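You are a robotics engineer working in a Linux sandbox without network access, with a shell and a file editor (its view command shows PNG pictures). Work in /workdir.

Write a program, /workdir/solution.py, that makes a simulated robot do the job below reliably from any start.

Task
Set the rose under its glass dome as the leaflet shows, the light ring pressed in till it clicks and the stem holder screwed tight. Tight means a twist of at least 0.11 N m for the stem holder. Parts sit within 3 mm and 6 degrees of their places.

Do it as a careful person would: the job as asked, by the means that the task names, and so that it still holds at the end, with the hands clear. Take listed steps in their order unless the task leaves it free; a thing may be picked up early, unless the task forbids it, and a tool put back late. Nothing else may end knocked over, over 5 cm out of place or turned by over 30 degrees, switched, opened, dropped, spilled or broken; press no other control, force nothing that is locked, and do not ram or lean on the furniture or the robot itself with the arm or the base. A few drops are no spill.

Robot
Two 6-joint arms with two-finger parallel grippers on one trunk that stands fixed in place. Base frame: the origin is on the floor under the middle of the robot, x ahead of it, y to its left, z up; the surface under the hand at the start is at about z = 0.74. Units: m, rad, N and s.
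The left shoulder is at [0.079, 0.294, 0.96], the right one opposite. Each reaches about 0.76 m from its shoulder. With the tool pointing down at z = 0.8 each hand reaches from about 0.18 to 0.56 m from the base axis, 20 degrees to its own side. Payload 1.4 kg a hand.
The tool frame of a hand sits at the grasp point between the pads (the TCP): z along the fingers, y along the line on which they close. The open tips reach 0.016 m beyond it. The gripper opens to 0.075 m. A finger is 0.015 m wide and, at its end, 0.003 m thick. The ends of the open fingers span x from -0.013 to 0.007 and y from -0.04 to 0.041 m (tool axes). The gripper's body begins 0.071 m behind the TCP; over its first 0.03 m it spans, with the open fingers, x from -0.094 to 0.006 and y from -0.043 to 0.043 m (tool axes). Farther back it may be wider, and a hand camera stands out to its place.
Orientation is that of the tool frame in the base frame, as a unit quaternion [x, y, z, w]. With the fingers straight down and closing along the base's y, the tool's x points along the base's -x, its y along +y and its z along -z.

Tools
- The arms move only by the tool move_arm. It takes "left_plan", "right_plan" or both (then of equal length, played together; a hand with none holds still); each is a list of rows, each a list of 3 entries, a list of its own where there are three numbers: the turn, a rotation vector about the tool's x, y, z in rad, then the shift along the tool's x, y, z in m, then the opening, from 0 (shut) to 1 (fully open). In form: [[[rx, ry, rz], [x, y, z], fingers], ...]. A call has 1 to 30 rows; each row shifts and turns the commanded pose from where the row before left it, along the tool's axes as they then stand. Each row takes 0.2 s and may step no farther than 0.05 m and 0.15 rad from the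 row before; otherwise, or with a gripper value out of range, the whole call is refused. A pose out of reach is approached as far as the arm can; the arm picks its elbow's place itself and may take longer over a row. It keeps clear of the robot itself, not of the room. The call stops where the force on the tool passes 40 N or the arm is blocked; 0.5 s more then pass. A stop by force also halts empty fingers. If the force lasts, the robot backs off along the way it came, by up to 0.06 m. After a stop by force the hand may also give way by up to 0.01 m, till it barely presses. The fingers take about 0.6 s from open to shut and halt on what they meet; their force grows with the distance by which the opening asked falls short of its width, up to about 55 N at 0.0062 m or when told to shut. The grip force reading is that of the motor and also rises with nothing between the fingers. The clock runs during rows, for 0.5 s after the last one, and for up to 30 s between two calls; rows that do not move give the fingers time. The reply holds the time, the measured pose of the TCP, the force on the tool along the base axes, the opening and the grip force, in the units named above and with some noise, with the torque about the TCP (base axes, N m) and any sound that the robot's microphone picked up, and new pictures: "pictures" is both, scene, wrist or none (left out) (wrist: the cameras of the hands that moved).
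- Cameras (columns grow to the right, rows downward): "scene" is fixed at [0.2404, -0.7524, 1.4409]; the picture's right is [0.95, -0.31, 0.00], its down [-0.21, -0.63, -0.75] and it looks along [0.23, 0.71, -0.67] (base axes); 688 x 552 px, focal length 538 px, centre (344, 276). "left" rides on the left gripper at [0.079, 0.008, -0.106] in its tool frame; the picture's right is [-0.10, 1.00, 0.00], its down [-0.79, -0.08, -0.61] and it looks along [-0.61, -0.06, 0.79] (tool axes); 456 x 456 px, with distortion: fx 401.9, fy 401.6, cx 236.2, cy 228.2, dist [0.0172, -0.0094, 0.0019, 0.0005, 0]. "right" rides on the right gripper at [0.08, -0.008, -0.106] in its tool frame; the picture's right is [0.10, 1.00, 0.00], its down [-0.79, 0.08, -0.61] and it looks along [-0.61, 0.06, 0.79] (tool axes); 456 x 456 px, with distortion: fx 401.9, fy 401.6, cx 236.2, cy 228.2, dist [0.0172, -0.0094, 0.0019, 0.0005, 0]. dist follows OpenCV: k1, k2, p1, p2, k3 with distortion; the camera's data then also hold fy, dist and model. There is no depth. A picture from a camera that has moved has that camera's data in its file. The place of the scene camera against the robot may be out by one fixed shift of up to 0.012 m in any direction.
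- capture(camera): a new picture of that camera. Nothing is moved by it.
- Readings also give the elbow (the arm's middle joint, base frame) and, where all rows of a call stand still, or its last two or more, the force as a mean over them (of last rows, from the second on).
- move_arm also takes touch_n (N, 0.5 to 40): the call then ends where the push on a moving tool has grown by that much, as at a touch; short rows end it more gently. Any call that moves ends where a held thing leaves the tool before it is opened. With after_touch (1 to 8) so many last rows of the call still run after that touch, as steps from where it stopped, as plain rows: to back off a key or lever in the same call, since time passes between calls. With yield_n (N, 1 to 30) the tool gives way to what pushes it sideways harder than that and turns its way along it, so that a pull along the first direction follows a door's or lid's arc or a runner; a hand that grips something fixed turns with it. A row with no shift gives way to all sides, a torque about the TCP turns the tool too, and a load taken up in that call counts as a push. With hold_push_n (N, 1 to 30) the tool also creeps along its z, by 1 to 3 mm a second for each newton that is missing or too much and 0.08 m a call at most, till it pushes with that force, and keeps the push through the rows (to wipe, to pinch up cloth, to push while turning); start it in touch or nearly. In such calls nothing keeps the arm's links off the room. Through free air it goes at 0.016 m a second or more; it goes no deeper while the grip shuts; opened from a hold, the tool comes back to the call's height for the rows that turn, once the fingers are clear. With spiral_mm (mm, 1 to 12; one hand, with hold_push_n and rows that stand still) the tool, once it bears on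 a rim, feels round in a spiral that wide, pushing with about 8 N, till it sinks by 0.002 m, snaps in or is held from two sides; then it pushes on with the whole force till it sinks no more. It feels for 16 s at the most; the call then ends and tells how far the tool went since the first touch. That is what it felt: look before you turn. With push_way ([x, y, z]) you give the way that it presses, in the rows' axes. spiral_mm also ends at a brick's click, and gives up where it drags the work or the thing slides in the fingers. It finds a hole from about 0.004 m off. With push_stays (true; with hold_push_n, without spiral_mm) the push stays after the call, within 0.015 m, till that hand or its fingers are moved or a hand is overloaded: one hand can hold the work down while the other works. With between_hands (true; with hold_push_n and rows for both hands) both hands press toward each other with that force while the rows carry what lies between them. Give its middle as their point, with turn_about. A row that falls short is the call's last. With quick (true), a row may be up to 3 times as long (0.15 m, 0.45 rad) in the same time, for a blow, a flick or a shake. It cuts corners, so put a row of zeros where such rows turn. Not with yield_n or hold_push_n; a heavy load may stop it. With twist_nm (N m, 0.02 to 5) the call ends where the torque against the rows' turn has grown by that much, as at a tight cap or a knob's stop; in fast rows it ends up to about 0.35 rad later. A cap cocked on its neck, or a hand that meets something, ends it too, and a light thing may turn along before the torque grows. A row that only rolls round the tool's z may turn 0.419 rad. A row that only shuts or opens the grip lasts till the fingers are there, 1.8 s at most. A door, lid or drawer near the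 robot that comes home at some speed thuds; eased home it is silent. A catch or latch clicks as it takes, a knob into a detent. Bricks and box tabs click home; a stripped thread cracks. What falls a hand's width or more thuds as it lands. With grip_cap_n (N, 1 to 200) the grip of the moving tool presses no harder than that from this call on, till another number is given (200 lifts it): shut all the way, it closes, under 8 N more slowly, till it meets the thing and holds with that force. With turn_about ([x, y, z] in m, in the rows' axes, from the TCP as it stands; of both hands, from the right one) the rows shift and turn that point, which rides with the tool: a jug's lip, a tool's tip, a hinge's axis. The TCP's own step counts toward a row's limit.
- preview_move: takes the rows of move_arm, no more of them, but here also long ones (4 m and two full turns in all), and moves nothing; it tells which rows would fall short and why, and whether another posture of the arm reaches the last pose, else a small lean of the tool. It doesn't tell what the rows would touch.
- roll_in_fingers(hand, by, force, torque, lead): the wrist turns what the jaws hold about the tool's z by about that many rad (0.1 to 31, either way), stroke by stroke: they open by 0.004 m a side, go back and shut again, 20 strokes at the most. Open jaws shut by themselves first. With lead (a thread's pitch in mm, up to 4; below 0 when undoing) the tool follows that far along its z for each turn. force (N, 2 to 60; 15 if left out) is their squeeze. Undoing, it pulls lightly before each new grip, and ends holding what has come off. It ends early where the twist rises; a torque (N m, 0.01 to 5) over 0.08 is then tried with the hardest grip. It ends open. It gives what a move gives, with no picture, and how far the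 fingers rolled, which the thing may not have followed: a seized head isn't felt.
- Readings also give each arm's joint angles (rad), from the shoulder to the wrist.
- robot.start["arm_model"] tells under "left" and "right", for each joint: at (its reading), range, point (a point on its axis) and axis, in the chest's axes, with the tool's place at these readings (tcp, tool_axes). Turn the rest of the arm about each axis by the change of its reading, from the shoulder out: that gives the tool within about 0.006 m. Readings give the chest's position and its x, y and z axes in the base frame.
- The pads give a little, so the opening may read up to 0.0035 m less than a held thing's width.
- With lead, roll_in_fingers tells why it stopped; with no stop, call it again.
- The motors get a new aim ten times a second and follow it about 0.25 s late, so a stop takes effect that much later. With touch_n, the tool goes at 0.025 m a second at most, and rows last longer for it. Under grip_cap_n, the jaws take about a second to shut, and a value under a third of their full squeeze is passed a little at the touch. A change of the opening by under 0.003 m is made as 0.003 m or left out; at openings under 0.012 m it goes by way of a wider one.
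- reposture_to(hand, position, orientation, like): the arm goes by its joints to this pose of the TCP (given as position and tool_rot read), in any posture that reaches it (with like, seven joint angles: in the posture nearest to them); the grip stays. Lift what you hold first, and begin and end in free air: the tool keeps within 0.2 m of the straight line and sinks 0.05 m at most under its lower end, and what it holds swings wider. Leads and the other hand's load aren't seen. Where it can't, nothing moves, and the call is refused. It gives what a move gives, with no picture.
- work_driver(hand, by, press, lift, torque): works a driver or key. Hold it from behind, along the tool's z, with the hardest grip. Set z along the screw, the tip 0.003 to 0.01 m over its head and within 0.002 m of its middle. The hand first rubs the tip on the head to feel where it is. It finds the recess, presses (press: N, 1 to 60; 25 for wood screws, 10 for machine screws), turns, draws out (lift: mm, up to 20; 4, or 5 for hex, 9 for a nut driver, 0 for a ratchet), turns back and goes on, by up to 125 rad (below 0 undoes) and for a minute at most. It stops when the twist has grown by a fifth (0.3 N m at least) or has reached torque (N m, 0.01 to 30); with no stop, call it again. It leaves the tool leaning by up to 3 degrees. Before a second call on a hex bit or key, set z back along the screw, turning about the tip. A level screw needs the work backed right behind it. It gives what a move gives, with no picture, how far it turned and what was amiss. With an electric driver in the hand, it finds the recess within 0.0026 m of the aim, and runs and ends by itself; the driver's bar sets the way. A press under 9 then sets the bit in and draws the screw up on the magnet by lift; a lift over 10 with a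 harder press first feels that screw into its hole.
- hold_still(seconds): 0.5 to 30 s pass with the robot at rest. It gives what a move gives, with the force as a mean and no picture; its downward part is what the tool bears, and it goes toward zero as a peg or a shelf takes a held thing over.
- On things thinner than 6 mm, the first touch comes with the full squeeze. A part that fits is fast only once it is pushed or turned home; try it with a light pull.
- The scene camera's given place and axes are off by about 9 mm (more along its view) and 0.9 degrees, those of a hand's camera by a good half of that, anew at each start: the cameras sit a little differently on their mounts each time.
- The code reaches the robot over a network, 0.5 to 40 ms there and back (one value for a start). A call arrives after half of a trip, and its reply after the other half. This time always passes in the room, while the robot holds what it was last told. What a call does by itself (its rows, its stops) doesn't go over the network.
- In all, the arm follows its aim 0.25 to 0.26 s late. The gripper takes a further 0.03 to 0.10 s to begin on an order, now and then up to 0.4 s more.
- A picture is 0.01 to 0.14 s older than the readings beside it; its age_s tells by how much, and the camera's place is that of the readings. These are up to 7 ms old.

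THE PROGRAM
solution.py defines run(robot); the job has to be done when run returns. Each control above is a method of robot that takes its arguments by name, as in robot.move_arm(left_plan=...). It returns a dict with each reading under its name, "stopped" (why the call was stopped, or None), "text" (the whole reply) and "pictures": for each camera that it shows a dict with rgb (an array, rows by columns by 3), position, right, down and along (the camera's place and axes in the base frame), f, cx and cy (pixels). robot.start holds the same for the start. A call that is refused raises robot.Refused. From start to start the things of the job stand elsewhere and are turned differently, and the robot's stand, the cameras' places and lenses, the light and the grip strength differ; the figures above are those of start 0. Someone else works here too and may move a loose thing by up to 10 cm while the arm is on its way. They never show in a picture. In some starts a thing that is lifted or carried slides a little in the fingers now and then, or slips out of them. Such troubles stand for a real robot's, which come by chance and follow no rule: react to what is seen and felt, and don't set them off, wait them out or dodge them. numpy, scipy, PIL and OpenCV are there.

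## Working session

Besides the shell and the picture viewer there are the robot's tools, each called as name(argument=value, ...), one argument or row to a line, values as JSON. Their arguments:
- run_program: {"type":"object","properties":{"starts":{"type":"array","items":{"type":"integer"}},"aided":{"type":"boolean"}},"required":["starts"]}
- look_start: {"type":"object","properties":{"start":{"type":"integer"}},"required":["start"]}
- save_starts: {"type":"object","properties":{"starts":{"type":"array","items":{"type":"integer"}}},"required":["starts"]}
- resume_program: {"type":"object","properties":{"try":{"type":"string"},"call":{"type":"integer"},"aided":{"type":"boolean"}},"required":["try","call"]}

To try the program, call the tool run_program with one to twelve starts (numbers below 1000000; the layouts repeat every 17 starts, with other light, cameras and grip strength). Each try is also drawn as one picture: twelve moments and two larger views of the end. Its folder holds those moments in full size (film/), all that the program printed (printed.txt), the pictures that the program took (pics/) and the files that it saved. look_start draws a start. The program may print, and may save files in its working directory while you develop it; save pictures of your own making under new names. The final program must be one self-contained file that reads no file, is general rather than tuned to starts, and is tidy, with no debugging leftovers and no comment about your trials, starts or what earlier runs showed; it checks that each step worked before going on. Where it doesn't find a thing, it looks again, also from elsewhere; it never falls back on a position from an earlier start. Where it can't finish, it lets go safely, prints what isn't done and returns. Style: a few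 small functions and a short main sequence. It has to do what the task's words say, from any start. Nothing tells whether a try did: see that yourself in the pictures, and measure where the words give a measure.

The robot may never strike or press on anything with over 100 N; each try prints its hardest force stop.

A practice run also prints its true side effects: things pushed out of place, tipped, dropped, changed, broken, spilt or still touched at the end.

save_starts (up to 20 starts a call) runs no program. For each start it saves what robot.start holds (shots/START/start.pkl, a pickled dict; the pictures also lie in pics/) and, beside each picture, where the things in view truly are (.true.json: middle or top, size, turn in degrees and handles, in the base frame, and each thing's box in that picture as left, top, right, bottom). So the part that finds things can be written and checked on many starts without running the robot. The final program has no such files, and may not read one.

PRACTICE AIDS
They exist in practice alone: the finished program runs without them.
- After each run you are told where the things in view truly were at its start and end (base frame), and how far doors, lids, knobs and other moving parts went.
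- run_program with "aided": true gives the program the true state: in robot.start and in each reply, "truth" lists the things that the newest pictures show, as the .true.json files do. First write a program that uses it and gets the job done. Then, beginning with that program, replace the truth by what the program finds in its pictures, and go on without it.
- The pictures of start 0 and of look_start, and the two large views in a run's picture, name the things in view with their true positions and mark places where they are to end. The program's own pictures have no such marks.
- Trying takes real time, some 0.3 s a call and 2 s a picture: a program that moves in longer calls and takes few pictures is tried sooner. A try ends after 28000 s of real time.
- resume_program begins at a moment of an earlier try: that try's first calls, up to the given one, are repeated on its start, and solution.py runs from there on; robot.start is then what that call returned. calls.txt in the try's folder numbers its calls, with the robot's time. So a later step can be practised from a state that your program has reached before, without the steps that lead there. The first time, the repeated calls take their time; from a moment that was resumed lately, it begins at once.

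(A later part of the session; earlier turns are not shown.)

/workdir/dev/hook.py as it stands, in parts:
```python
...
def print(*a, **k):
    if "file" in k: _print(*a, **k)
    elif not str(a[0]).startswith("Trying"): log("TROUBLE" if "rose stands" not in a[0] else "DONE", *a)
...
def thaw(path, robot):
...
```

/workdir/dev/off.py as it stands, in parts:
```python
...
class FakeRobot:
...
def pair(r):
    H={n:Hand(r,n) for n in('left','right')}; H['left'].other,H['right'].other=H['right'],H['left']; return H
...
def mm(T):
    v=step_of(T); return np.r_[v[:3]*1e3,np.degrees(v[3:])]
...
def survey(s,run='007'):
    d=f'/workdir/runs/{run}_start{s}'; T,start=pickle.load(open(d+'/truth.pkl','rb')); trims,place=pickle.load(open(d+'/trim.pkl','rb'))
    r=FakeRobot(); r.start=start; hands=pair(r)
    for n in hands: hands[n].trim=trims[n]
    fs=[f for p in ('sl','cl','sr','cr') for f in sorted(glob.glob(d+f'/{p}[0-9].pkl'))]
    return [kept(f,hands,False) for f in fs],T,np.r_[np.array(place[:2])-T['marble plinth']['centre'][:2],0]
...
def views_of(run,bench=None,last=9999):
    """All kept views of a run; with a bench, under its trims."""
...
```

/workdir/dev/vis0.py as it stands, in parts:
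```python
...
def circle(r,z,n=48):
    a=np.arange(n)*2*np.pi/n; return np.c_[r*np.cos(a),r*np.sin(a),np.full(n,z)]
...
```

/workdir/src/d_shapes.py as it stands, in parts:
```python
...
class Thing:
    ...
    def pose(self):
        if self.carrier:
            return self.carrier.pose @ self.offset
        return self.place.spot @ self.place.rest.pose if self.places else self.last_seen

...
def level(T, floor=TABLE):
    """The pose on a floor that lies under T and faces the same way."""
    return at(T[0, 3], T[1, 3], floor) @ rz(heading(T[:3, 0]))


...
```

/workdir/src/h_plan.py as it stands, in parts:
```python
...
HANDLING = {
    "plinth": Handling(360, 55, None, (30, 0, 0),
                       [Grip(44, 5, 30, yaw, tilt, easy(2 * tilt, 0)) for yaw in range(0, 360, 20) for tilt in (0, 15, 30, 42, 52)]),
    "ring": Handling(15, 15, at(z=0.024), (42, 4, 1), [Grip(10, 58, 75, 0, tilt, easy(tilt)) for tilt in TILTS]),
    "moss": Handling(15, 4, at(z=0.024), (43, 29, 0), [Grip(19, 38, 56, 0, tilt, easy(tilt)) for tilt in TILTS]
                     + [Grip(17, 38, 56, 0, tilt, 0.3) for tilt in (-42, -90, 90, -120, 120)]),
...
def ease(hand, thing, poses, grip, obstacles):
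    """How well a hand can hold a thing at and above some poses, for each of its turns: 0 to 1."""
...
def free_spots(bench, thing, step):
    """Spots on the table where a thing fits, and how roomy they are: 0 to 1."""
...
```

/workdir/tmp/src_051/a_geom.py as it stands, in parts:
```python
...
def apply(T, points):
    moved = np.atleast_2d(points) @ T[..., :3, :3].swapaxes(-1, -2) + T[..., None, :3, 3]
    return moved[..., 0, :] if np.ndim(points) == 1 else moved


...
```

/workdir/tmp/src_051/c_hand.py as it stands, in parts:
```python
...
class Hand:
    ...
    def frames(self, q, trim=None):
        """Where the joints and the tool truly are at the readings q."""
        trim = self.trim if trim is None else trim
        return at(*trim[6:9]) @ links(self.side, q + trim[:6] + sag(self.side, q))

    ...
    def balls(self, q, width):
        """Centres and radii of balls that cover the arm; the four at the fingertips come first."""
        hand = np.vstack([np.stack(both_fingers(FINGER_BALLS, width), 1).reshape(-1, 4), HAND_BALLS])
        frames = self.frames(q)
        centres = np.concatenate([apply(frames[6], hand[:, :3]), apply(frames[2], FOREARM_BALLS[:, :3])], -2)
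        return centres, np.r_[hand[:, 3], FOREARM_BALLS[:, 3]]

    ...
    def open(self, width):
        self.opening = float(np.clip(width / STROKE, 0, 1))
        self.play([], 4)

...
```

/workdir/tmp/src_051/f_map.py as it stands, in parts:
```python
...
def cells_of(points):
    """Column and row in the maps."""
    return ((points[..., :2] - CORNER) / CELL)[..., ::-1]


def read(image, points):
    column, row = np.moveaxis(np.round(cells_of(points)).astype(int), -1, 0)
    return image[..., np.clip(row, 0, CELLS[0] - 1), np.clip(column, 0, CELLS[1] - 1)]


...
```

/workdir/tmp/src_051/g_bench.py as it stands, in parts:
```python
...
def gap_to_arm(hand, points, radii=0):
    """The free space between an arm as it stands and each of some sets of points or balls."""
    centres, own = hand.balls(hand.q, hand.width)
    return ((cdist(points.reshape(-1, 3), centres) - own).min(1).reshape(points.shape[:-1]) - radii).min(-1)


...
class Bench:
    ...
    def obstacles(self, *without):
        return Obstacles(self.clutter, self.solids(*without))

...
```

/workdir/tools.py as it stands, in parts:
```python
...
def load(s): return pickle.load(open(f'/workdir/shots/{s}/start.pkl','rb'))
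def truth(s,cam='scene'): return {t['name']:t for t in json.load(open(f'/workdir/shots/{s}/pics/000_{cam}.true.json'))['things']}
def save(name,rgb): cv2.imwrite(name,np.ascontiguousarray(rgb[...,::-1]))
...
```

```bash
cd /workdir; sed -i 's/AGAIN\\|TROUBLE/AGAIN\\|FORCED\\|FUTILE\\|TROUBLE/' s; ./s 051 150 | grep -v "AGAIN forced"
```

```text
== 051_start53
174 294s FORCED ring 95.9 -42.7 71.1
420 607s FORCED holder 327.7 -61.4 22.1
1140 1488s AGAIN out of the right arms reach
1153 1520s AGAIN right hand: the arm was blocked
1160 1540s AGAIN out of the right arms reach
1171 1564s AGAIN right hand: the force on the tool passed its limit at 51 N the readings are from after the stop
1176 1582s AGAIN right hand: the arm was blocked
1182 1601s AGAIN out of the right arms reach
1321 1770s AGAIN right hand: the force on the tool passed its limit at 43 N the readings are from after the stop
1396 1860s AGAIN right hand: the held thing left the tool
1399 1864s TROUBLE Giving up: the plate could not be put in its place
1403 1877s TROUBLE Not done: plate
1404 1877s END ring=-00 y253 t0 z24-37 moss=-11 y238 t0 z24-48 holder=-00 y55 t0 z48-82 sprig=-10 y355 t0 z59-74 rose=-2-3 y236 t6 z60-149 dome=-10 y2
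== 051_start55
88 217s AGAIN the plinth is not where it was seen
188 360s FORCED ring -167. 225.6 4.9
869 1230s FORCED sprig -111.7 -60.9 11.1
876 1243s AGAIN the sprig is not in the fingers
1263 1716s FORCED plate 8. -86.9 69.5
1305 1776s AGAIN the fingers do not get down to the plate
1471 1958s END ring=00 y356 t0 z24-37 moss=1-0 y298 t0 z24-48 holder=00 y20 t0 z48-82 sprig=00 y0 t0 z59-74 rose=13 y120 t5 z60-149 dome=11 y177 t0 z2
== 051_start56
179 335s FORCED ring 80.9 74.4 80.1
335 607s AGAIN no way to move the moss
381 674s TROUBLE Giving up: the moss could not be put in its place
384 681s TROUBLE Not done: moss holder sprig rose dome plate
385 681s END ring=00 y175 t0 z24-37 moss=192206 y23 t0 z0-24 holder=96-51 y31 t105 z-6-28 sprig=68127 y255 t0 z0-15 rose=46-303 y33 t90 z0-43 dome=237
== 051_start58
168 318s FORCED ring 43.9 -5. 83.4
396 625s FORCED holder -17.8 -195.8 41.5
1133 1603s FORCED plate -16.3 -411.5 40.1
1275 1770s END ring=0-0 y42 t0 z24-37 moss=-0-1 y147 t0 z24-48 holder=0-0 y278 t0 z48-82 sprig=0-0 y181 t0 z59-74 rose=1-1 y120 t0 z62-147 dome=0-0 y2
== 051_start59
396 651s FORCED holder -297.9 114.4 50. 
755 1154s FORCED sprig -199.4 -53.7 14.1
762 1168s AGAIN the sprig is not in the fingers
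1062 1472s AGAIN the sprig does not sit right
1447 1921s FORCED plate -10.2 -102.3 77.1
1533 2165s AGAIN the plate is not where it was seen
1618 2419s FUTILE the plate is nowhere to be seen -7-102 y359 t0 z0-27
1620 2425s Error ch thing| File "solution.py" line 1831 in install| placebench part| ~~~~~^^^^^^^^^^^^^| File "solution.py" line 1790 in place| goal =
1621 2425s END ring=0-0 y309 t0 z24-37 moss=1-1 y217 t0 z24-48 holder=0-0 y17 t0 z48-82 sprig=0-0 y1 t0 z59-74 rose=-10 y94 t3 z60-149 dome=1-1 y225 t
== 051_start60
88 210s AGAIN the plinth is not where it was seen
179 343s FORCED ring -1.1 0.6 91.9
821 1171s FORCED sprig -137.4 -1.1 24.3
828 1183s AGAIN the sprig is not in the fingers
1072 1487s AGAIN right hand: the held thing left the tool
1233 1681s AGAIN the plate is not where it was seen
1264 1718s FORCED plate 2.2 -59.2 56.9
1341 1931s FUTILE the plate is nowhere to be seen 12-56 y2 t18 z29-67
1344 1940s Error ch thing| File "solution.py" line 1831 in install| placebench part| ~~~~~^^^^^^^^^^^^^| File "solution.py" line 1790 in place| goal =
1345 1940s END ring=00 y152 t0 z24-37 moss=1-1 y279 t0 z24-48 holder=00 y265 t0 z48-82 sprig=00 y358 t0 z59-74 rose=31 y219 t4 z60-149 dome=11 y86 t0 
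== 051_start61
753 1008s FORCED sprig 48.8 -41.1 110. 
760 1018s AGAIN the sprig is not in the fingers
839 1137s AGAIN left hand: the held thing left the tool
854 1160s AGAIN the sprig is not where it should be
861 1178s AGAIN the sprig is not in the fingers
909 1241s AGAIN the sprig is not where it should be
932 1289s AGAIN the sprig is not in the fingers
983 1354s AGAIN the sprig is not where it should be
1008 1404s AGAIN the sprig is not in the fingers
1010 1407s TROUBLE Giving up: the sprig could not be put in its place
1013 1416s TROUBLE Not done: sprig rose dome plate
1014 1416s END ring=00 y125 t0 z24-37 moss=00 y145 t0 z24-48 holder=00 y257 t0 z48-82 sprig=76-125 y301 t180 z0-15 rose=203-318 y356 t90 z0-43 dome=11
== 051_start62
162 310s FORCED ring -35.2 -23.7 88.9
351 585s !! move_arm None {} right hand out of reach approached as far as the arm can: row 5 row 5: the arm would meet the other arm; short by 0.023 m
448 657s !! move_arm None {} left hand out of reach approached as far as the arm can: row 1 row 1: the arm would meet the other arm; short by 0.006 m 
448 657s AGAIN out of the left arms reach
450 660s AGAIN no way to move the moss
632 910s AGAIN left hand: the held thing left the tool
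755 1102s AGAIN out of the left arms reach
1247 1766s AGAIN the rose is not where it was seen
1279 1815s FORCED rose -112.1 -83.3 14.8
1420 2015s AGAIN the rose does not sit right
2002 2619s AGAIN the plate did not go in
2070 2704s END ring=00 y262 t0 z24-37 moss=1-0 y70 t0 z24-48 holder=00 y298 t0 z48-82 sprig=00 y180 t0 z59-74 rose=-01 y180 t2 z61-148 dome=01 y301 t0
== 051_start63
395 563s FORCED holder 224.4 53.8 73.5
396 565s !! move_arm None {heard: thud} 
482 803s FUTILE the holder is nowhere to be seen 278-228 y203 t104 z-705--661
485 813s Error ch thing| File "solution.py" line 1831 in install| placebench part| ~~~~~^^^^^^^^^^^^^| File "solution.py" line 1790 in place| goal = i
486 813s END ring=0-0 y90 t0 z24-37 moss=-10 y310 t0 z24-48 holder=278-228 y203 t104 z-705--661 sprig=-186-24 y125 t0 z0-15 rose=86-40 y136 t90 z0-43 
== 051_start64
105 237s AGAIN right hand: the held thing left the tool
186 340s FORCED ring 194.7 -176.1 18.1
310 513s AGAIN left hand: the held thing left the tool
436 696s FORCED holder 186.5 11.5 65.6
1261 1720s END ring=-00 y127 t0 z24-37 moss=-00 y79 t0 z24-48 holder=-00 y111 t0 z48-82 sprig=1-1 y179 t0 z59-74 rose=11 y337 t2 z61-148 dome=-00 y84 
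== 051_start66
172 320s FORCED ring -29.8 -62.6 77.5
341 519s AGAIN the ring did not click
939 1162s AGAIN left hand: the force on the tool passed its limit at 42 N the readings are from after the stop
1093 1307s AGAIN the ring did not click
1797 2053s TROUBLE Giving up: the ring could not be put in its place
1825 2091s TROUBLE Not done: ring moss holder sprig rose dome plate
1826 2091s END ring=13-184 y273 t180 z0-13 moss=11317 y2 t0 z0-24 holder=31-113 y318 t105 z-6-28 sprig=155-121 y110 t0 z0-15 rose=-109-383 y278 t90 z-
== 051_start67
88 209s AGAIN the plinth is not where it was seen
371 546s FORCED holder -73. -138.4 50.4
736 1022s FORCED sprig -94.5 -193.8 41.6
743 1034s AGAIN the sprig is not in the fingers
1172 1617s FORCED plate 123.5 5.6 88. 
1173 1619s !! move_arm None {heard: thud} 
1309 1795s END ring=0-0 y224 t0 z24-37 moss=11 y157 t0 z24-48 holder=0-0 y83 t0 z48-82 sprig=0-0 y355 t0 z59-74 rose=22 y211 t4 z60-149 dome=0-0 y332 
```

```bash
cd /workdir && n=$(grep -a "frozen dome" runs/051_start53/log.txt | sed 's/\[\([0-9]*\).*/\1/'); ./r 051_start53 $n 1404 150 | grep -v "dome part\|sprig\|rose" | head -90; grep -a "!!" runs/051_start53/log.txt | cut -c1-330 | tail -12
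```

```text
1101  v1101 l plinth: -0.6 -0.9 -0.9 -0.2 -0.2 0.6 n=178 s=0.50 w=0.80
1101  SAT dome 0.5 -1 -0.8 -0 0 -89.9 True T:0-1 y202 t0 z21-186
1101  frozen dome
1101  plan plate right 2 47.0 0.5 -0.05 True
1110  v1110 r plate: 5 -7 4.6 -0 -0.1 -0 n=152 s=0.87 w=0.62
1126  grip plate w 1.8 F 49.8 off 0.6 0 0.6 -0 0.2 -0.1
1135  plan plate right 2 47.0 0.5 -0.05 True
1140  v1140 r plate in hand: 0.9 -0.9 1.8 5.1 -6.7 1 n=45 s=0.68 w=0.63
1140  AGAIN out of the right arms reach
1144  plan plate right 2 47.0 0.5 -0.05 True
1148  v1148 r plate in hand: 0.4 3.2 -0.4 3.3 -3.3 -0.9 n=37 s=0.59 w=0.59
1148  AGAIN out of the right arms reach
1153  AGAIN stopped in row 9 right hand: the arm was blocked
1155  plan plate right 2 47.0 0.5 -0.05 True
1160  v1160 r plate in hand: 5.3 5.5 1.5 6.7 -7.1 -1.4 n=55 s=0.76 w=0.64
1160  AGAIN out of the right arms reach
1166  plan plate right 2 47.0 0.5 -0.05 True
1171  AGAIN stopped in row 7 right hand: the force on the tool passed its limit at 51 N the readings are from after the stop
1176  AGAIN stopped in row 9 right hand: the arm was blocked
1178  plan plate right 2 47.0 0.5 -0.05 True
1182  v1182 r plate in hand: 1.2 -1.5 1.3 0.4 -0.4 -1.7 n=63 s=0.78 w=0.72
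1182  AGAIN out of the right arms reach
1183  plan plate right 2 47.0 0.5 -0.05 True
1187  v1187 r plate in hand: -5.5 -4.5 -0.2 -5.1 6.7 -1.1 n=37 s=0.55 w=0.61
1187  AGAIN out of the right arms reach
1202  v1202 r plate in hand: -3.7 0.2 -0.5 -0.5 -1.7 1.9 n=29 s=0.39 w=0.69
1275  plan plate right 2 47.0 0.5 -0.05 True
1281  v1281 r plate: 0.7 -0 5.9 0.1 -0.3 -0.2 n=137 s=0.64 w=0.76
1295  grip plate w 1.8 F 49.8 off -0.4 -0 -0.6 -0.1 0.1 0.4
1303  plan plate right 2 47.0 0.5 -0.05 True
1308  v1308 r plate in hand: 2.1 -3.8 3.1 5.2 -6.3 3.3 n=42 s=0.55 w=0.72
1308  AGAIN out of the right arms reach
1310  plan plate right 2 47.0 0.5 -0.05 True
1314  v1314 r plate in hand: -0.4 8.1 -3.1 3.3 -3.1 0.5 n=38 s=0.67 w=0.53
1314  AGAIN out of the right arms reach
1316  plan plate right 2 47.0 0.5 -0.05 True
1321  AGAIN stopped in row 10 right hand: the force on the tool passed its limit at 43 N the readings are from after the stop
1340  v1340 r plate in hand: 2.9 3 1.1 2.4 -9.8 -2.9 n=51 s=0.88 w=0.56
1361  plan plate right 2 47.0 0.5 -0.05 True
1368  v1368 r plate: 0.5 -0.2 6.6 0 -0 0.1 n=117 s=0.53 w=0.77
1382  grip plate w 1.6 F 49.4 off -0.3 0 -0.5 0.3 0.4 0.2
1392  plan plate right 2 47.0 0.5 -0.05 True
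1396  AGAIN stopped in row 12 right hand: the held thing left the tool
1399  TROUBLE Giving up: the plate could not be put in its place
1403  TROUBLE Not done: plate
[287 420s] !! move_arm None {'heard': 'snap'} []
[422 611s] !! move_arm stopped in row 5 (left hand): the held thing left the tool; the commanded pose is now the measured one {} []
[774 1074s] !! move_arm stopped in row 4 (right hand): the held thing left the tool; the commanded pose is now the measured one {} []
[777 1078s] !! move_arm stopped in row 3 (right hand): the held thing left the tool; the commanded pose is now the measured one {} []
[1153 1520s] !! move_arm stopped in row 9 (right hand): the arm was blocked; the commanded pose is now the measured one {} []
[1171 1564s] !! move_arm stopped in row 7 (right hand): the force on the tool passed its limit at 51 N (the readings are from after the stop); the commanded pose is now the measured one {} []
[1176 1582s] !! move_arm stopped in row 9 (right hand): the arm was blocked; the commanded pose is now the measured one {} []
[1321 1770s] !! move_arm stopped in row 10 (right hand): the force on the tool passed its limit at 43 N (the readings are from after the stop); the commanded pose is now the measured one {} []
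[1396 1860s] !! move_arm stopped in row 12 (right hand): the held thing left the tool; the commanded pose is now the measured one {} []
```

View /workdir/runs/051_start53/film.png

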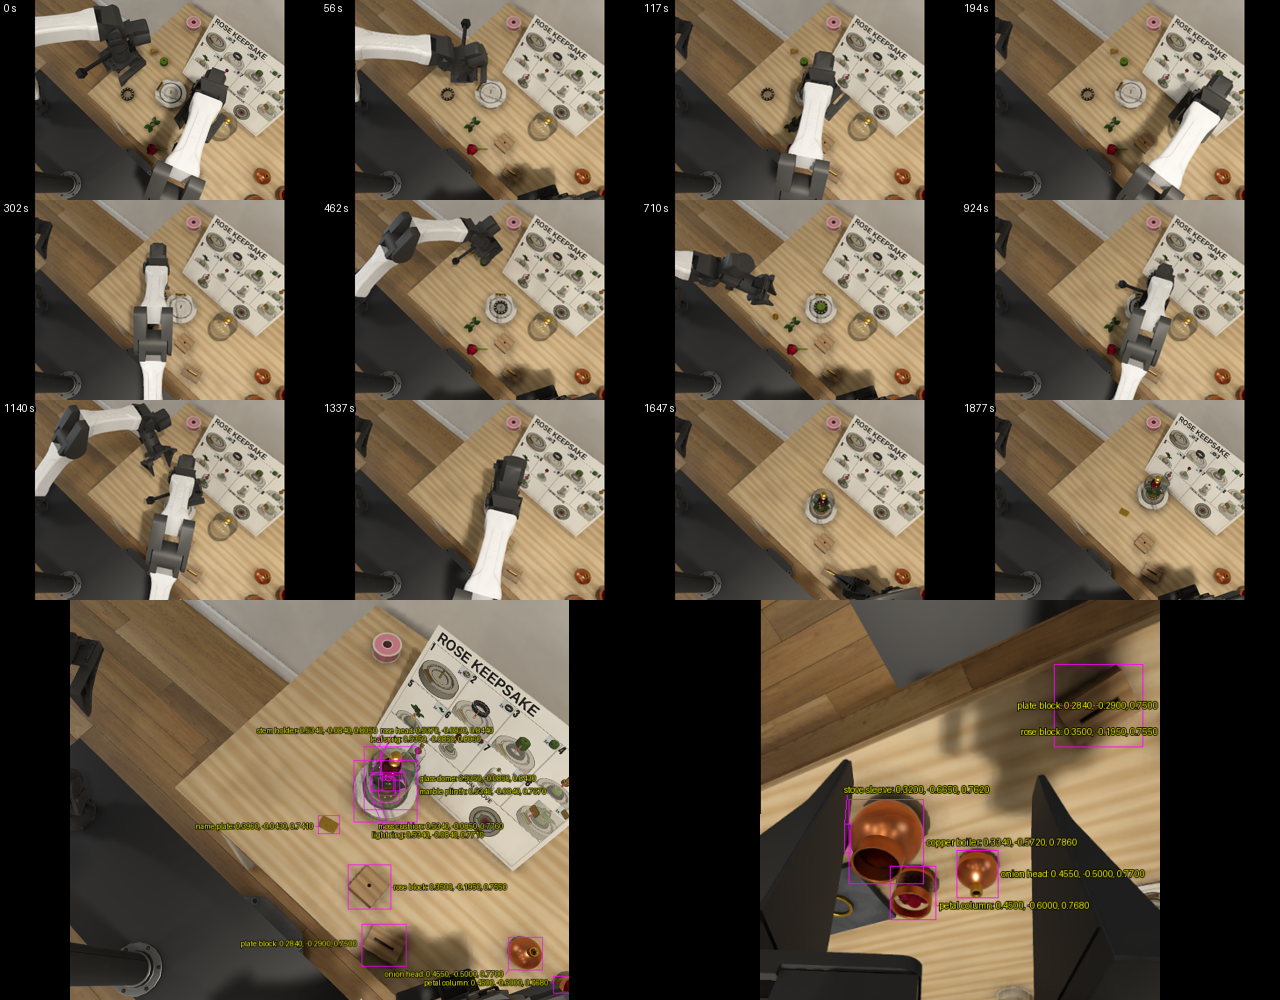

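```bash
cd /workdir && for s in 62 64; do n=$(grep -a "frozen dome" runs/051_start$s/log.txt | sed 's/\[\([0-9]*\).*/\1/'); ./r 051_start$s $n 3000 150 | grep -v "dome\|sprig\|rose\|plinth:\|line\|plate part" | head -40; done; python - <<'EOF'
import pickle,glob
for f in sorted(glob.glob('/workdir/runs/051_start53/v1[1-3]*.pkl')):
    o=pickle.load(open(f,'rb')); t=o['truth'].get('name plate',{}); print(f[-8:-4],t.get('centre'),t.get('yaw'),t.get('tilt'),o['truth']['marble plinth']['centre'],round(o['width']*1e3,1))
EOF
```

```text
1712  plan plate right 2 47.0 0.42 0.03 True
1722  v1722 r plate: -1.4 -1.7 7.1 0.2 -0.3 -0 n=168 s=0.75 w=0.78
1741  grip plate w 1.9 F 57.0 off -0.3 0 -0.5 0.1 0.5 0.3
1751  plan plate right 2 47.0 0.42 0.03 True
1754  v1754 r plate in hand: 0.9 0.4 -0.1 0.8 -1.6 0.7 n=58 s=0.97 w=0.56
1770  miss 2.3 1.5 18.4 -0.6 -0.2 0.8 T:-1-56 y0 t3 z49-76
1796  down -2.2 0.8 5.4 0.1 1.5 -0.1 0.3 -0.8 3.1 T:-5-56 y359 t3 z36-64
1802  miss -4 -1.3 21.9 1.3 2.5 3.1 T:-4-58 y359 t3 z51-79
1828  down -2.5 -0.5 5.3 0 1.7 -0.3 -1.7 -1.1 5.3 T:-1-57 y356 t4 z37-64
1834  miss 1.8 -1.2 22.5 -0.4 1.7 0 T:0-59 y356 t4 z53-80
1861  down -1.2 -0.2 4.4 -0.1 1.5 -0.4 -2 -5.3 5.8 T:-4-56 y356 t4 z37-64
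1868  miss -1.4 1.3 25.8 -0.4 -0.6 -3.9 T:-4-56 y356 t3 z56-83
1893  down -2.4 0.8 5.1 -0.5 1 0.3 0 -0.8 2.9 T:-7-57 y0 t3 z36-64
1899  miss -3 -0.6 24.8 -2.4 0.7 0.5 T:-4-56 y0 t4 z54-82
1925  down -1.6 -1.1 4.3 -0.2 1.1 -0.2 -0.8 -1.2 3.4 T:-3-55 y359 t2 z35-63
1932  miss 0.4 1 23.3 0.5 0.1 -0.4 T:-2-56 y359 t2 z53-81
1960  down -3.2 0.7 4.7 0.1 1.4 0.1 -1.7 -1.7 4.4 T:-7-56 y359 t3 z36-64
1966  miss -4.8 -0.7 22.9 -1.5 1.2 0.6 T:-6-57 y359 t3 z52-80
1992  down -2.1 -0.1 5.9 0.5 1.6 -0.1 -1.5 -2.3 4.5 T:-2-57 y359 t2 z37-65
1999  miss 0.3 -0.8 23.5 2.7 0.7 -0.3 T:-2-58 y359 t1 z53-81
2002  AGAIN the plate did not go in
2007  plan plate right 2 47.0 0.41 0.03 True
2013  v2013 r plate in hand: -8.2 -3 3.9 -6.8 16.4 -0.3 n=55 s=0.76 w=0.64
2031  miss -3.1 7.8 24.1 17 1.3 -0.1 T:-4-52 y0 t14 z52-80
2057  down -1 0.5 0 -1.2 -0.1 -0.3 -3.4 -1.1 2.5 T:-1-56 y359 t4 z30-57
2063  SAT plate 0.5 -0.7 -0.6 0 0 -0.1 True T:-1-56 y0 t0 z29-56
2063  frozen plate
1125  plan plate right 2 47.0 0.44 -0.01 True
1137  v1137 r plate: 0.9 4.3 3.5 -0 -0.2 0.5 n=150 s=0.73 w=0.72
1153  grip plate w 1.9 F 60.5 off -0.1 0 -0.1 -0 0 -0.2
1163  plan plate right 2 47.0 0.44 -0.01 True
1168  v1168 r plate in hand: -0.8 -0.4 -0.2 -1.4 1.1 -0.1 n=51 s=0.88 w=0.55
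1186  miss 0.1 -3.7 22.6 -5.1 0.7 -0.3 T:-2-58 y0 t2 z51-79
1216  down -1.4 -0.7 4 0.8 1.8 0.5 -3.4 1.5 4.8 T:-1-57 y1 t4 z34-62
1222  miss -4.4 3.5 22.6 7.2 2.3 0.7 T:-6-55 y1 t5 z51-80
1247  down -0.8 0.6 -0.3 -0.5 0.4 -0.2 -0.5 -2.2 0.7 T:-1-56 y0 t3 z31-58
1253  SAT plate -0.8 2.8 -11.7 0 -0 0.1 True T:-0-57 y0 t0 z29-56
1253  frozen plate
1101 [0.282, -0.292, 0.765] -80.0 0 [0.451, -0.084, 0.767] 75.0
1110 [0.282, -0.292, 0.765] -80.0 0 [0.451, -0.084, 0.767] 10.2
1140 [0.495, -0.045, 0.811] 126.0 1 [0.451, -0.084, 0.767] 1.8
1148 [0.501, -0.055, 0.787] 128.0 16 [0.451, -0.084, 0.767] 1.8
1160 [0.493, -0.058, 0.784] 129.0 11 [0.45, -0.085, 0.767] 1.9
1182 [0.498, -0.055, 0.785] 129.0 13 [0.456, -0.083, 0.767] 2.2
1187 [0.5, -0.054, 0.788] 133.0 16 [0.451, -0.088, 0.767] 2.1
1202 [0.273, -0.286, 0.789] -74.0 15 [0.451, -0.088, 0.767] 1.8
1275 [0.282, -0.287, 0.77] -78.0 14 [0.451, -0.088, 0.767] 9.4
1281 [0.282, -0.287, 0.77] -78.0 14 [0.451, -0.088, 0.767] 9.4
1308 [0.5, -0.052, 0.817] 126.0 12 [0.451, -0.088, 0.767] 1.8
1314 [0.499, -0.057, 0.787] 131.0 18 [0.451, -0.088, 0.767] 1.9
1340 [0.276, -0.292, 0.81] -43.0 77 [0.534, -0.084, 0.767] 1.8
1361 [0.287, -0.295, 0.772] -168.0 90 [0.534, -0.084, 0.767] 9.4
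1368 [0.287, -0.295, 0.772] -168.0 90 [0.534, -0.084, 0.767] 9.4
```

```bash
cd /workdir && for s in 55 58 67 59; do echo == $s; n=$(grep -a "FORCED plate" runs/051_start$s/log.txt | sed 's/\[\([0-9]*\).*/\1/'); ./r 051_start$s $n 3000 130 | grep -v "dome\|sprig\|rose\|plinth:\|line\|plate part" | head -24; done
```

```text
== 55
1263  FORCED plate 8 -86.9 69.5
1265  AGAIN forced drop plate
1272  plan plate left 4 54.0 0.39 -0.03 True
1288  v1288 l plate: -1.3 -3.9 0.7 0 0 -1 n=90 s=0.80 w=0.99
1305  AGAIN the fingers do not get down to the plate
1308  plan plate left 4 54.0 0.39 -0.03 True
1321  v1321 l plate: -1.2 -3.1 1.2 0 0 -1 n=83 s=0.74 w=0.99
1336  AGAIN the fingers do not get down to the plate
1339  plan plate left 4 54.0 0.39 -0.03 True
1348  v1348 l plate: 0.7 -2.5 2.3 0 0 -0.8 n=84 s=0.74 w=0.99
1364  AGAIN the fingers do not get down to the plate
1368  plan plate left 4 54.0 0.39 -0.03 True
1374  v1374 l plate: 0.8 -2.5 2 0 0 -0.8 n=72 s=0.64 w=0.99
1389  AGAIN the fingers do not get down to the plate
1392  plan plate left 4 54.0 0.39 -0.03 True
1398  v1398 l plate: 1.2 -2.2 2.6 0 0 -0.8 n=76 s=0.67 w=0.99
1411  grip plate w 39.4 F 13.8 off -4.1 -0 3.9 0.5 -1.4 0.6
1413  plan plate left 4 54.0 0.39 -0.03 True
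1417  v1417 l plate in hand: -0.4 -0.5 -0.7 -1.9 -0.5 0.2 n=87 s=0.86 w=0.74
1429  miss -2.5 -2.8 25.5 0.7 1.3 -0.7 T:-2-59 y180 t2 z54-82
1459  down 0.2 0.9 -0.1 0.2 -0.7 0.3 -0.9 2.4 2.1 T:0-56 y181 t1 z29-56
1464  SAT plate -0.4 -0 -1.1 -0 0 0 True T:1-55 y181 t0 z29-56
1464  frozen plate
== 58
1133  FORCED plate -16.3 -411.5 40.1
1135  AGAIN forced drop plate
1145  plan plate right 1 54.0 0.37 -0.01 True
1152  v1152 r plate: 0.1 0.5 -1.1 -0.3 0.3 -0.3 n=216 s=0.89 w=0.71
1166  grip plate w 39.2 F 14.5 off -0 0 0.3 -0.1 -0.2 0
1171  plan plate right 1 54.0 0.37 -0.01 True
1176  v1176 r plate in hand: -0.3 0.9 0.2 0.2 -0.1 -0.3 n=97 s=0.80 w=0.77
1187  miss -0.3 -1.6 25.2 -0.8 -0.1 0.2 T:-1-57 y1 t1 z54-81
1214  down -0.2 3.6 4.8 1.3 0.6 0.2 -0.6 -4.7 8.3 T:1-54 y0 t7 z36-63
1219  miss 0.3 1.9 22.4 0.9 -0.3 0.3 T:0-54 y0 t8 z52-79
1263  down -2 2.4 3.5 0.7 1 0.6 -2.5 -5.7 10.5 T:1-53 y0 t10 z35-63
1268  SAT plate -0.4 0.4 -1.6 -0 -0 -0.1 True T:0-56 y0 t0 z29-56
1268  frozen plate
== 67
1172  FORCED plate 123.5 5.6 88
1173  !! move_arm None {heard: thud}
1174  AGAIN forced drop plate
1179  plan plate left 8 125.0 0.38 0.04 False
1189  v1189 l plate: 1.7 1 0.6 0.1 0.3 0.3 n=113 s=1.00 w=0.99
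1209  grip plate w 39.2 F 9.6 off 3.7 0 1.4 -0.6 0.3 -0.4
1211  plan plate left 8 125.0 0.38 0.04 False
1215  v1215 l plate in hand: -0.2 -0.5 0.2 1 -0.6 -0.1 n=94 s=0.97 w=0.87
1236  plan plate left 4 54.0 0.4 -0.06 True
1242  v1242 l plate: 1.2 3.7 0.6 -0 0 -0 n=111 s=1.00 w=0.99
1256  grip plate w 39.6 F 14.5 off -4.5 -0 4.3 0.2 -1.9 -1
1259  plan plate left 4 54.0 0.4 -0.06 True
1263  v1263 l plate in hand: 0.5 -0.1 -0.7 0.4 -0.4 0.4 n=86 s=0.87 w=0.75
1277  miss 2.7 -3.7 24.2 -0.8 0.2 -0.3 T:2-60 y359 t0 z54-81
1298  down -0.2 -0.2 0.2 -0.4 0 0.1 -0.2 -0.4 1 T:-0-56 y359 t0 z31-58
1303  SAT plate -0.4 -2.1 -1.2 -0 -0 0.1 True T:-0-56 y359 t0 z29-56
1303  frozen plate
== 59
1447  FORCED plate -10.2 -102.3 77.1
1449  AGAIN forced drop plate
1525  plan plate right 1 54.0 0.48 0.13 True
1533  v1533 r plate: -0.7 0.8 -1.3 -0 0.2 -0.4 n=112 s=0.46 w=0.74
1533  AGAIN the plate is not where it was seen
1618  FUTILE the plate is nowhere to be seen T:-7-102 y359 t0 z0-27
```

```bash
cd /workdir && ./r 051_start56 0 345 170 | grep -v "ring part\|plinth: \|line" | head -40; echo; ./r 051_start62 330 470 200 | grep -v "part\|plinth: \|line" | head -40; grep -a "!! move_arm None {} " runs/051_start62/log.txt | cut -c1-300; ./r 051_start55 0 130 170 | head; ./r 051_start60 0 100 170 | head -8
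```

```text
79  plinth:-1-2300/0 dome:-1-3300/0 ring:-2-266/0 moss:-2-1300/0 sprig:-1-1284/0 rose:0-6179/0 holder:-1-3300/0 plate:0-5297/0 rose b:1-4236/0
79  frozen survey
82  plan plinth right 41 15.0 0.27 0 True
102  grip plinth w 5.1 F 56.8 off -0.1 -0 -0.7 -0.3 -0.3 -0.4
105  plan plinth right 41 15.0 0.27 0 True
109  v109 r plinth in hand: -0.2 -0.1 0.4 -0.2 -0.5 0.4 n=276 s=0.67 w=0.69
139  frozen plinth
141  plan ring left 3 25.0 0.27 -0 True
150  v150 l ring: 1.2 1.1 0.1 0.1 -0.1 0.7 n=167 s=0.87 w=0.99
175  grip ring w 56.6 F 14.4 off 0 0 -0.6 0.1 -0.1 -0
177  plan ring left 3 25.0 0.27 -0 True
179  FORCED ring 80.9 74.4 80.1
181  AGAIN forced drop ring
236  plan ring left 1 0.0 0.27 -0 True
241  v241 l ring: -0.8 -0.9 5.4 0.2 -0.2 -0 n=165 s=0.85 w=0.99
256  grip ring w 57.3 F 10.5 off -0.8 0 4.2 2.3 -0.6 -0.3
258  plan ring left 1 0.0 0.27 -0 True
262  v262 l ring in hand: 0 0.7 -0.3 3.2 -0.7 0.4 n=149 s=0.88 w=0.85
269  miss -0.7 -1.9 35.1 0.6 0.3 -1 T:-2-1 y174 t2 z59-74
295  down -0 0.1 0.5 -0.1 -0.1 -0.4 0.2 1.3 0.3 T:00 y175 t1 z26-40
326  !! move_arm None {heard: snap}
326  press snap 1.1 1 19.6 -0.86 0.24 -2.36
328  SAT ring 0 0 0 0 0 0 True T:00 y175 t0 z24-37
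328  frozen ring
335  AGAIN no way to move the moss
339  AGAIN no way to move the moss
343  AGAIN no way to move the moss

339  grip moss w 36.7 F 6.8 off 0.5 -0 -1.2 0.2 0.1 0.2
340  plan moss left 2 15.0 0.47 0.06 True
343  v343 l moss in hand: 0.2 -0.2 0.5 -0.1 0.3 -2.2 n=114 s=0.99 w=0.77
351  !! move_arm None {} right hand out of reach approached as far as the arm can: row 5 row 5: the arm would meet the other arm; short by 0.023 m and 0.0 rad
352  miss 1.3 0 43 0.3 2.8 -5.4 T:-02 y173 t1 z67-91
448  !! move_arm None {} left hand out of reach approached as far as the arm can: row 1 row 1: the arm would meet the other arm; short by 0.006 m and 0.0 rad
448  AGAIN out of the left arms reach
450  AGAIN no way to move the moss
459  v459 l moss in hand: 0.4 -1.1 0.6 -0.8 -0.5 -0.6 n=112 s=0.99 w=0.76
[351 585s] !! move_arm None {} ['right hand out of reach, approached as far as the arm can: row 5 (row 5: the arm would meet the other arm; short by 0.023 m and 0.0 rad)']
[448 657s] !! move_arm None {} ['left hand out of reach, approached as far as the arm can: row 1 (row 1: the arm would meet the other arm; short by 0.006 m and 0.0 rad)']
78  plinth:-12300/0 dome:-41300/0 ring:01300/7 moss:-24300/0 sprig:-24300/0 rose:-25300/12 holder:03279/0 plate:-42300/0 rose b:-33300/4
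78  frozen survey
81  plan plinth left 16 15.0 0.45 -0.02 True
88  v88 l plinth: -5 -0.9 -0.1 0 -0 -0.9 n=8 s=0.02 w=0.64
88  AGAIN the plinth is not where it was seen
98  plan plinth left 21 15.0 0.45 -0.02 True
105  v105 l plinth: 1.7 0.4 1.5 0 0.5 0.1 n=347 s=0.84 w=0.70
120  grip plinth w 5.3 F 53.0 off -0.2 0 -0.7 -0.1 -0.3 -0
123  plan plinth left 21 15.0 0.45 -0.02 True
125  v125 l plinth in hand: -0.3 -0.1 0.1 0.1 -0.2 0.4 n=329 s=0.71 w=0.74
78  plinth:-13300/0 dome:00300/0 ring:-12300/0 moss:-13300/0 sprig:-14300/0 rose:-21300/0 holder:-22300/0 plate:-11300/0 rose b:-11300/4
78  frozen survey
80  plan plinth left 0 0.0 0.42 0.06 True
88  v88 l plinth: -0.3 3.3 0.6 0 0 -0.2 n=2 s=0.00 w=0.82
88  AGAIN the plinth is not where it was seen
98  plan plinth left 5 0.0 0.42 0.08 True
```

```bash
cd /workdir && for d in runs/04[89]_* runs/05[01]_*; do echo "$(basename $d) $(grep -a 'SAT rose' $d/log.txt | tail -1 | sed 's/.*SAT rose//' | tr -s ' ') END $(grep -a ' END ' $d/log.txt | grep -o 'rose=T:[^ ]* y[0-9]* t[0-9]*') $(grep -a ' END ' $d/log.txt | grep -o 'sprig=T:[^ ]* y[0-9]* t[0-9]*')"; done | grep -a True
```

```text
048_start1  [ 0.4 -0.6 0.1 -1.2 -2.1 78.5] True T:-3,-1 y145 t4 z60-149 END rose=T:-3,-1 y145 t4 sprig=T:-1,0 y2 t0
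048_start4  [ 0.6 -0.7 -0.2 -0.7 1.4 19. ] True T:1,0 y123 t2 z61-148 END rose=T:1,0 y123 t2 sprig=T:0,0 y1 t0
048_start5  [ -0.7 0.4 -1. 2.4 -1.9 135.8] True T:1,-2 y216 t4 z60-148 END rose=T:1,-2 y216 t4 sprig=T:-0,-1 y359 t0
049_start10  [ 2. -0.9 -1.2 -0.3 1.9 75.1] True T:0,2 y65 t5 z60-149 END rose=T:0,2 y65 t5 sprig=T:-1,-0 y179 t0
049_start12  [ 0.1 -0.4 -0.9 0.1 1. 163.2] True T:1,1 y244 t0 z62-147 END rose=T:1,1 y244 t0 sprig=T:1,1 y176 t0
049_start14  [-0.1 -0.2 -0.3 3.6 0.9 17. ] True T:1,-3 y92 t5 z60-149 END rose=T:-0,-3 y96 t5 sprig=T:-1,-2 y1 t24
049_start15  [ -0.9 -0.2 0.1 -1.7 -1. -36. ] True T:-2,1 y32 t2 z61-148 END rose=T:-2,1 y32 t2 sprig=T:-1,1 y179 t0
049_start16  [ 0.1 -0.2 -0.5 -3. -0.2 33.9] True T:0,2 y111 t4 z60-149 END rose=T:0,2 y111 t4 sprig=T:0,-1 y358 t0
049_start22  [-0.3 -0.7 -0.3 0.1 1.1 44.7] True T:-0,-1 y128 t1 z62-147 END rose=T:-0,-1 y128 t0 sprig=T:0,0 y181 t0
049_start7  [ 0.1 0.2 -1.4 1.3 -2.4 33.5] True T:-1,-2 y114 t4 z60-149 END rose=T:-1,-2 y114 t4 sprig=T:-0,-1 y181 t0
049_start9  [ -0.7 -0.2 -1.1 -3.9 1.5 -101.5] True T:2,1 y0 t5 z60-149 END rose=T:2,1 y0 t5 sprig=T:-0,0 y179 t0
050_start34  [ -0. 0.1 -0.2 1.3 2.9 148.9] True T:2,1 y256 t4 z60-149 END rose=T:2,-2 y258 t5 sprig=T:-0,-1 y180 t0
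050_start35  [ 0.2 0. -0.1 4.1 0.1 18.2] True T:1,-3 y156 t4 z60-149 END rose=T:1,-3 y157 t4 sprig=T:1,-1 y2 t0
050_start37  [ 0.2 -0.6 -0.9 0.4 0.2 45.7] True T:-0,-1 y130 t0 z62-147 END rose=T:-0,-1 y130 t0 sprig=T:0,1 y180 t0
050_start38  [-0.3 0.4 0.3 -1.1 -1.8 44.1] True T:-3,1 y129 t5 z60-149 END rose=T:-3,1 y129 t5 sprig=T:0,0 y359 t0
050_start40  [ -0.1 -0.1 -0. -3.6 -0.4 -29.2] True T:1,3 y82 t5 z60-149 END rose=T:1,3 y82 t5 sprig=T:1,1 y180 t0
050_start41  [ 0.2 0. -1.1 -0.7 -3.3 46.3] True T:-2,-1 y141 t5 z60-149 END rose=T:-2,-1 y141 t5 sprig=T:0,-0 y182 t0
050_start43  [ 0.7 -0.6 -0.5 -2.8 -3.2 31.7] True T:-3,1 y143 t5 z60-149 END rose=T:-3,1 y143 t5 sprig=T:0,0 y1 t0
050_start47  [ -0.7 -0. -0.9 -4.2 -1. -104.8] True T:1,2 y330 t4 z60-149 END rose=T:2,2 y330 t4 sprig=T:0,0 y181 t0
050_start48  [ 0.9 0.5 -0.4 0.3 -0.2 0.5] True T:0,0 y121 t0 z62-147 END rose=T:0,0 y121 t0 sprig=T:-1,-1 y2 t0
051_start53  [-2. 3.7 -0.5 -0.8 0.6 13.5] True T:-0,3 y240 t6 z59-150 END rose=T:-2,-3 y236 t6 sprig=T:-1,0 y355 t0
051_start55  [ 0.2 0.6 0.1 -1.7 0.4 30.7] True T:1,3 y120 t5 z60-149 END rose=T:1,3 y120 t5 sprig=T:0,0 y0 t0
051_start58  [-0.3 -0.9 -1.1 -0.1 0.5 42.9] True T:-0,-1 y120 t0 z62-147 END rose=T:1,-1 y120 t0 sprig=T:0,-0 y181 t0
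051_start59  [-0.2 0.8 -0.3 0.2 -2.6 15.9] True T:-1,0 y94 t3 z60-149 END rose=T:-1,0 y94 t3 sprig=T:0,-0 y1 t0
051_start60  [ 0. -0. -0.5 2.8 2.1 103.5] True T:3,1 y219 t4 z60-149 END rose=T:3,1 y219 t4 sprig=T:0,0 y358 t0
051_start62  [ -0.1 0.5 -0.4 -1.7 0.1 103.9] True T:-1,0 y180 t2 z61-148 END rose=T:-0,1 y180 t2 sprig=T:0,0 y180 t0
051_start64  [ -0.2 0.3 -1.3 -2.3 -0.2 -120.2] True T:1,1 y337 t2 z61-148 END rose=T:1,1 y337 t2 sprig=T:1,-1 y179 t0
051_start67  [ 0.2 0.2 -0.1 1.9 2.2 134.3] True T:2,2 y211 t4 z60-149 END rose=T:2,2 y211 t4 sprig=T:0,-0 y355 t0
```

```bash
cd /workdir && cat > tmp/v3.py <<'EOF'
exec(open('/workdir/dev/off.py').read())
for s in (55,60,67):
    print(s,[ (v.n,v.truth['marble plinth']['centre'][:2],v.truth['marble plinth']['yaw']) for v in views_of(f'051_start{s}',None,90)[-2:]])
b=thaw('/workdir/runs/051_start56/ring.bench',None); th=b.things['moss']; print(mm(b.plinth.pose))
ob=b.obstacles(th)
for site in (level(b.plinth.pose),level(b.plinth.pose,b.plinth.pose[2,3])):
    print([[round(ease(h,th,site@HANDLING['moss'].seat,g,ob).max(),2) for g in HANDLING['moss'].grips[:5]] for h in b.hands])
b=thaw('/workdir/runs/051_start56/survey.bench',None)
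ob=b.obstacles(b.plinth); im=np.dstack([np.clip((ob.layers[0]-.72)*1500,0,255),b.top*80,np.clip((b.clutter-.72)*1500,0,255)]).astype(np.uint8)
spots,m=free_spots(b,b.plinth,5)
for p,k in zip(cells_of(spots[:,:3,3]),m): cv2.circle(im,tuple(p.astype(int)),1,(0,int(100+155*k),0),-1)
b2=thaw('/workdir/runs/049_start22/survey.bench',None)
ob=b2.obstacles(b2.plinth); im2=np.dstack([np.clip((ob.layers[0]-.72)*1500,0,255),b2.top*80,np.clip((b2.clutter-.72)*1500,0,255)]).astype(np.uint8)
save('/workdir/tmp/a.png',np.hstack([im[::-1,::-1],im2[::-1,::-1]]))
for v in views_of('051_start62',None,460)[-14:]:
    h=v.hand; print(v.n,h.name,'gap %.3f'%gap_to_arm(h.other,*h.balls(h.q,h.width)),h.q,h.other.q)
EOF
python tmp/v3.py; ./t 051_start62 352 450 | awk 'NR%8==1'
```

```text
55 [(81, [0.497, 0.023], -89.0), (88, [0.522, 0.087], -93.0)]
60 [(80, [0.481, 0.042], 60.0), (88, [0.508, 0.103], 58.0)]
67 [(84, [0.551, -0.142], 143.0), (88, [0.526, -0.201], 143.0)]
[269.5   -2.57 746.58  -0.26   0.57 -10.4 ]
[[np.float64(0.0), np.float64(0.0), np.float64(0.0), np.float64(0.0), np.float64(0.0)], [np.float64(0.0), np.float64(0.0), np.float64(0.0), np.float64(0.0), np.float64(0.0)]]
[[np.float64(0.67), np.float64(0.7), np.float64(0.63), np.float64(0.6), np.float64(0.59)], [np.float64(0.63), np.float64(0.7), np.float64(0.64), np.float64(0.62), np.float64(0.57)]]
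257 left gap 0.111 [-0.61  1.16 -0.81 -0.34  0.04 -0.52] [ 0.47  0.13  0.99 -1.95  0.37  0.05]
259 left gap 0.111 [-0.61  1.16 -0.81 -0.34  0.04 -0.52] [ 0.47  0.13  0.99 -1.95  0.37  0.05]
261 left gap 0.112 [-0.61  1.16 -0.8  -0.35  0.04 -0.53] [ 0.47  0.13  0.99 -1.95  0.37  0.05]
263 left gap 0.113 [-0.61  1.17 -0.82 -0.34  0.04 -0.53] [ 0.47  0.13  0.99 -1.95  0.37  0.05]
265 left gap 0.113 [-0.61  1.17 -0.82 -0.34  0.04 -0.53] [ 0.47  0.13  0.99 -1.95  0.37  0.05]
267 left gap 0.112 [-0.61  1.16 -0.8  -0.35  0.04 -0.53] [ 0.47  0.13  0.99 -1.95  0.37  0.05]
269 left gap 0.111 [-0.61  1.16 -0.8  -0.35  0.04 -0.53] [ 0.47  0.13  0.99 -1.95  0.37  0.05]
319 right gap 0.471 [ 0.38  0.48 -0.36 -0.26  0.01  0.15] [ 0.6  -0.3   0.4  -0.11  0.01 -0.01]
326 left gap 0.502 [-0.12  0.12  0.9  -1.23 -0.12 -0.61] [-0.59 -0.3   0.4  -0.11 -0.   -0.  ]
343 left gap 0.365 [-0.55  0.85 -0.4  -0.55  0.28  1.25] [-0.59 -0.3   0.4  -0.1  -0.   -0.  ]
348 left gap 0.365 [-0.55  0.84 -0.39 -0.54  0.29  1.29] [-0.59 -0.3   0.4  -0.1  -0.   -0.  ]
352 right gap 0.089 [ 1.28  0.35  0.11 -0.69 -0.74 -1.56] [-0.55  0.84 -0.39 -0.54  0.29  1.29]
447 left gap 0.089 [-0.56  0.84 -0.38 -0.54  0.29  1.29] [ 1.28  0.36  0.11 -0.7  -0.74 -1.56]
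459 left gap 0.402 [-0.76  0.33  0.69 -1.36  0.06  0.14] [-0.61 -0.31  0.41 -0.11  0.   -0.  ]
357 2.5 2.2 1.5 10. -1.6 2.4 -5.4 1.1 -0.1 -0.6
365 2.5 2.1 1.5 9.9 -1.6 2.4 -5.4 0.9 -0.5 0.2
373 2.0 -0.1 2.5 7.7 -1.3 2.7 -5.3 1.2 -1.1 0.3
381 0.3 -0.3 2.6 7.6 -1.3 2.7 -5.3 0.6 0. 0.4
389 0.3 -0.3 2.6 7.6 -1.3 2.7 -5.3 0.5 -0.6 0.1
397 0.3 -0.4 2.6 7.6 -1.3 2.7 -5.3 0.4 -1. 0. 
405 0.3 -0.3 2.6 7.6 -1.3 2.7 -5.3 -0.3 0. -0.6
413 0.3 -0.3 2.6 7.7 -1.3 2.7 -5.3 -0.9 -0.9 -0.1
421 0.3 -0.3 2.6 7.7 -1.3 2.7 -5.3 -0.1 0.1 0.2
429 0.3 -0.2 2.6 7.7 -1.3 2.7 -5.3 0.3 -0.6 0.1
437 0.3 -0.2 2.6 7.8 -1.3 2.7 -5.3 -0.3 -0.6 -0.2
445 0.3 -0.1 2.6 7.8 -1.2 2.7 -5.3 0.3 0.2 0.2
```

View /workdir/tmp/a.png

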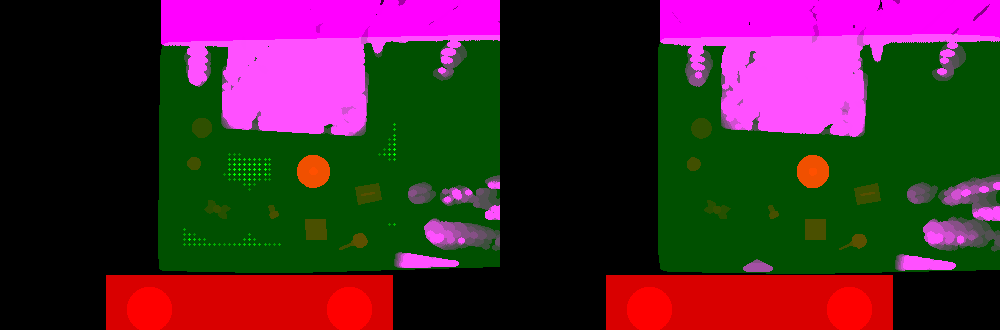

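```bash
cd /workdir && cat > tmp/v4.py <<'EOF'
exec(open('/workdir/dev/off.py').read())
H=pair(FakeRobot())
UP=np.array([[0,0,z,50] for z in (70,140,210)])/1000
def balls(h,q,w):
    c,r=h.balls(q,w); return np.vstack([c,apply(h.frames(q)[1],UP[:,:3])]),np.r_[r,UP[:,3]]
out=[];seen=set()
for f in sorted(glob.glob('/workdir/runs/05[01]_*/v*.pkl')):
    o=pickle.load(open(f,'rb')); h=H[o['name']]
    a,ra=balls(h,o['q'],o['width']); b,rb=balls(h.other,*o['other'])
    G=cdist(a,b)-ra[:,None]-rb
    i,j=np.unravel_index(G.argmin(),G.shape)
    key=(f.split('/')[3],round(G.min(),2))
    if G.min()<.1 and key not in seen: seen.add(key); out.append((round(G.min(),3),round(G[:-3,:-3].min(),3),f[14:-4],i,j))
for x in sorted(out)[:25]: print(x)
EOF
python tmp/v4.py; grep -al "would meet" runs/*/log.txt
```

```text
(np.float64(0.058), np.float64(0.058), '051_start59/v1369', np.int64(40), np.int64(18))
(np.float64(0.06), np.float64(0.06), '050_start48/v1107', np.int64(6), np.int64(20))
(np.float64(0.062), np.float64(0.062), '050_start37/v1187', np.int64(6), np.int64(20))
(np.float64(0.065), np.float64(0.092), '050_start40/v0481', np.int64(43), np.int64(40))
(np.float64(0.068), np.float64(0.096), '050_start40/v0470', np.int64(40), np.int64(43))
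(np.float64(0.069), np.float64(0.069), '051_start59/v0970', np.int64(31), np.int64(18))
(np.float64(0.071), np.float64(0.071), '050_start41/v1089', np.int64(10), np.int64(20))
(np.float64(0.071), np.float64(0.071), '050_start48/v0927', np.int64(26), np.int64(18))
(np.float64(0.073), np.float64(0.073), '050_start34/v1273', np.int64(6), np.int64(20))
(np.float64(0.073), np.float64(0.073), '050_start37/v1125', np.int64(20), np.int64(6))
(np.float64(0.074), np.float64(0.074), '051_start55/v0494', np.int64(20), np.int64(40))
(np.float64(0.074), np.float64(0.074), '051_start58/v1095', np.int64(6), np.int64(20))
(np.float64(0.074), np.float64(0.086), '051_start61/v0517', np.int64(41), np.int64(16))
(np.float64(0.075), np.float64(0.075), '050_start38/v0515', np.int64(40), np.int64(20))
(np.float64(0.075), np.float64(0.075), '051_start67/v0977', np.int64(17), np.int64(6))
(np.float64(0.075), np.float64(0.081), '051_start62/v0352', np.int64(30), np.int64(43))
(np.float64(0.076), np.float64(0.08), '051_start61/v0506', np.int64(16), np.int64(41))
(np.float64(0.077), np.float64(0.077), '051_start55/v1183', np.int64(18), np.int64(22))
(np.float64(0.078), np.float64(0.078), '050_start37/v0192', np.int64(20), np.int64(7))
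(np.float64(0.078), np.float64(0.078), '051_start63/v0197', np.int64(19), np.int64(22))
(np.float64(0.078), np.float64(0.078), '051_start64/v0965', np.int64(18), np.int64(19))
(np.float64(0.079), np.float64(0.079), '051_start60/v1219', np.int64(14), np.int64(20))
(np.float64(0.081), np.float64(0.081), '050_start34/v1241', np.int64(20), np.int64(18))
(np.float64(0.081), np.float64(0.081), '050_start38/v0296', np.int64(19), np.int64(35))
(np.float64(0.083), np.float64(0.083), '050_start40/v0183', np.int64(19), np.int64(20))
runs/008_start5/log.txt
runs/009_start5/log.txt
runs/018_start9/log.txt
runs/022_start9/log.txt
runs/029_start3/log.txt
runs/038_start1/log.txt
runs/040_start1/log.txt
runs/051_start62/log.txt
```

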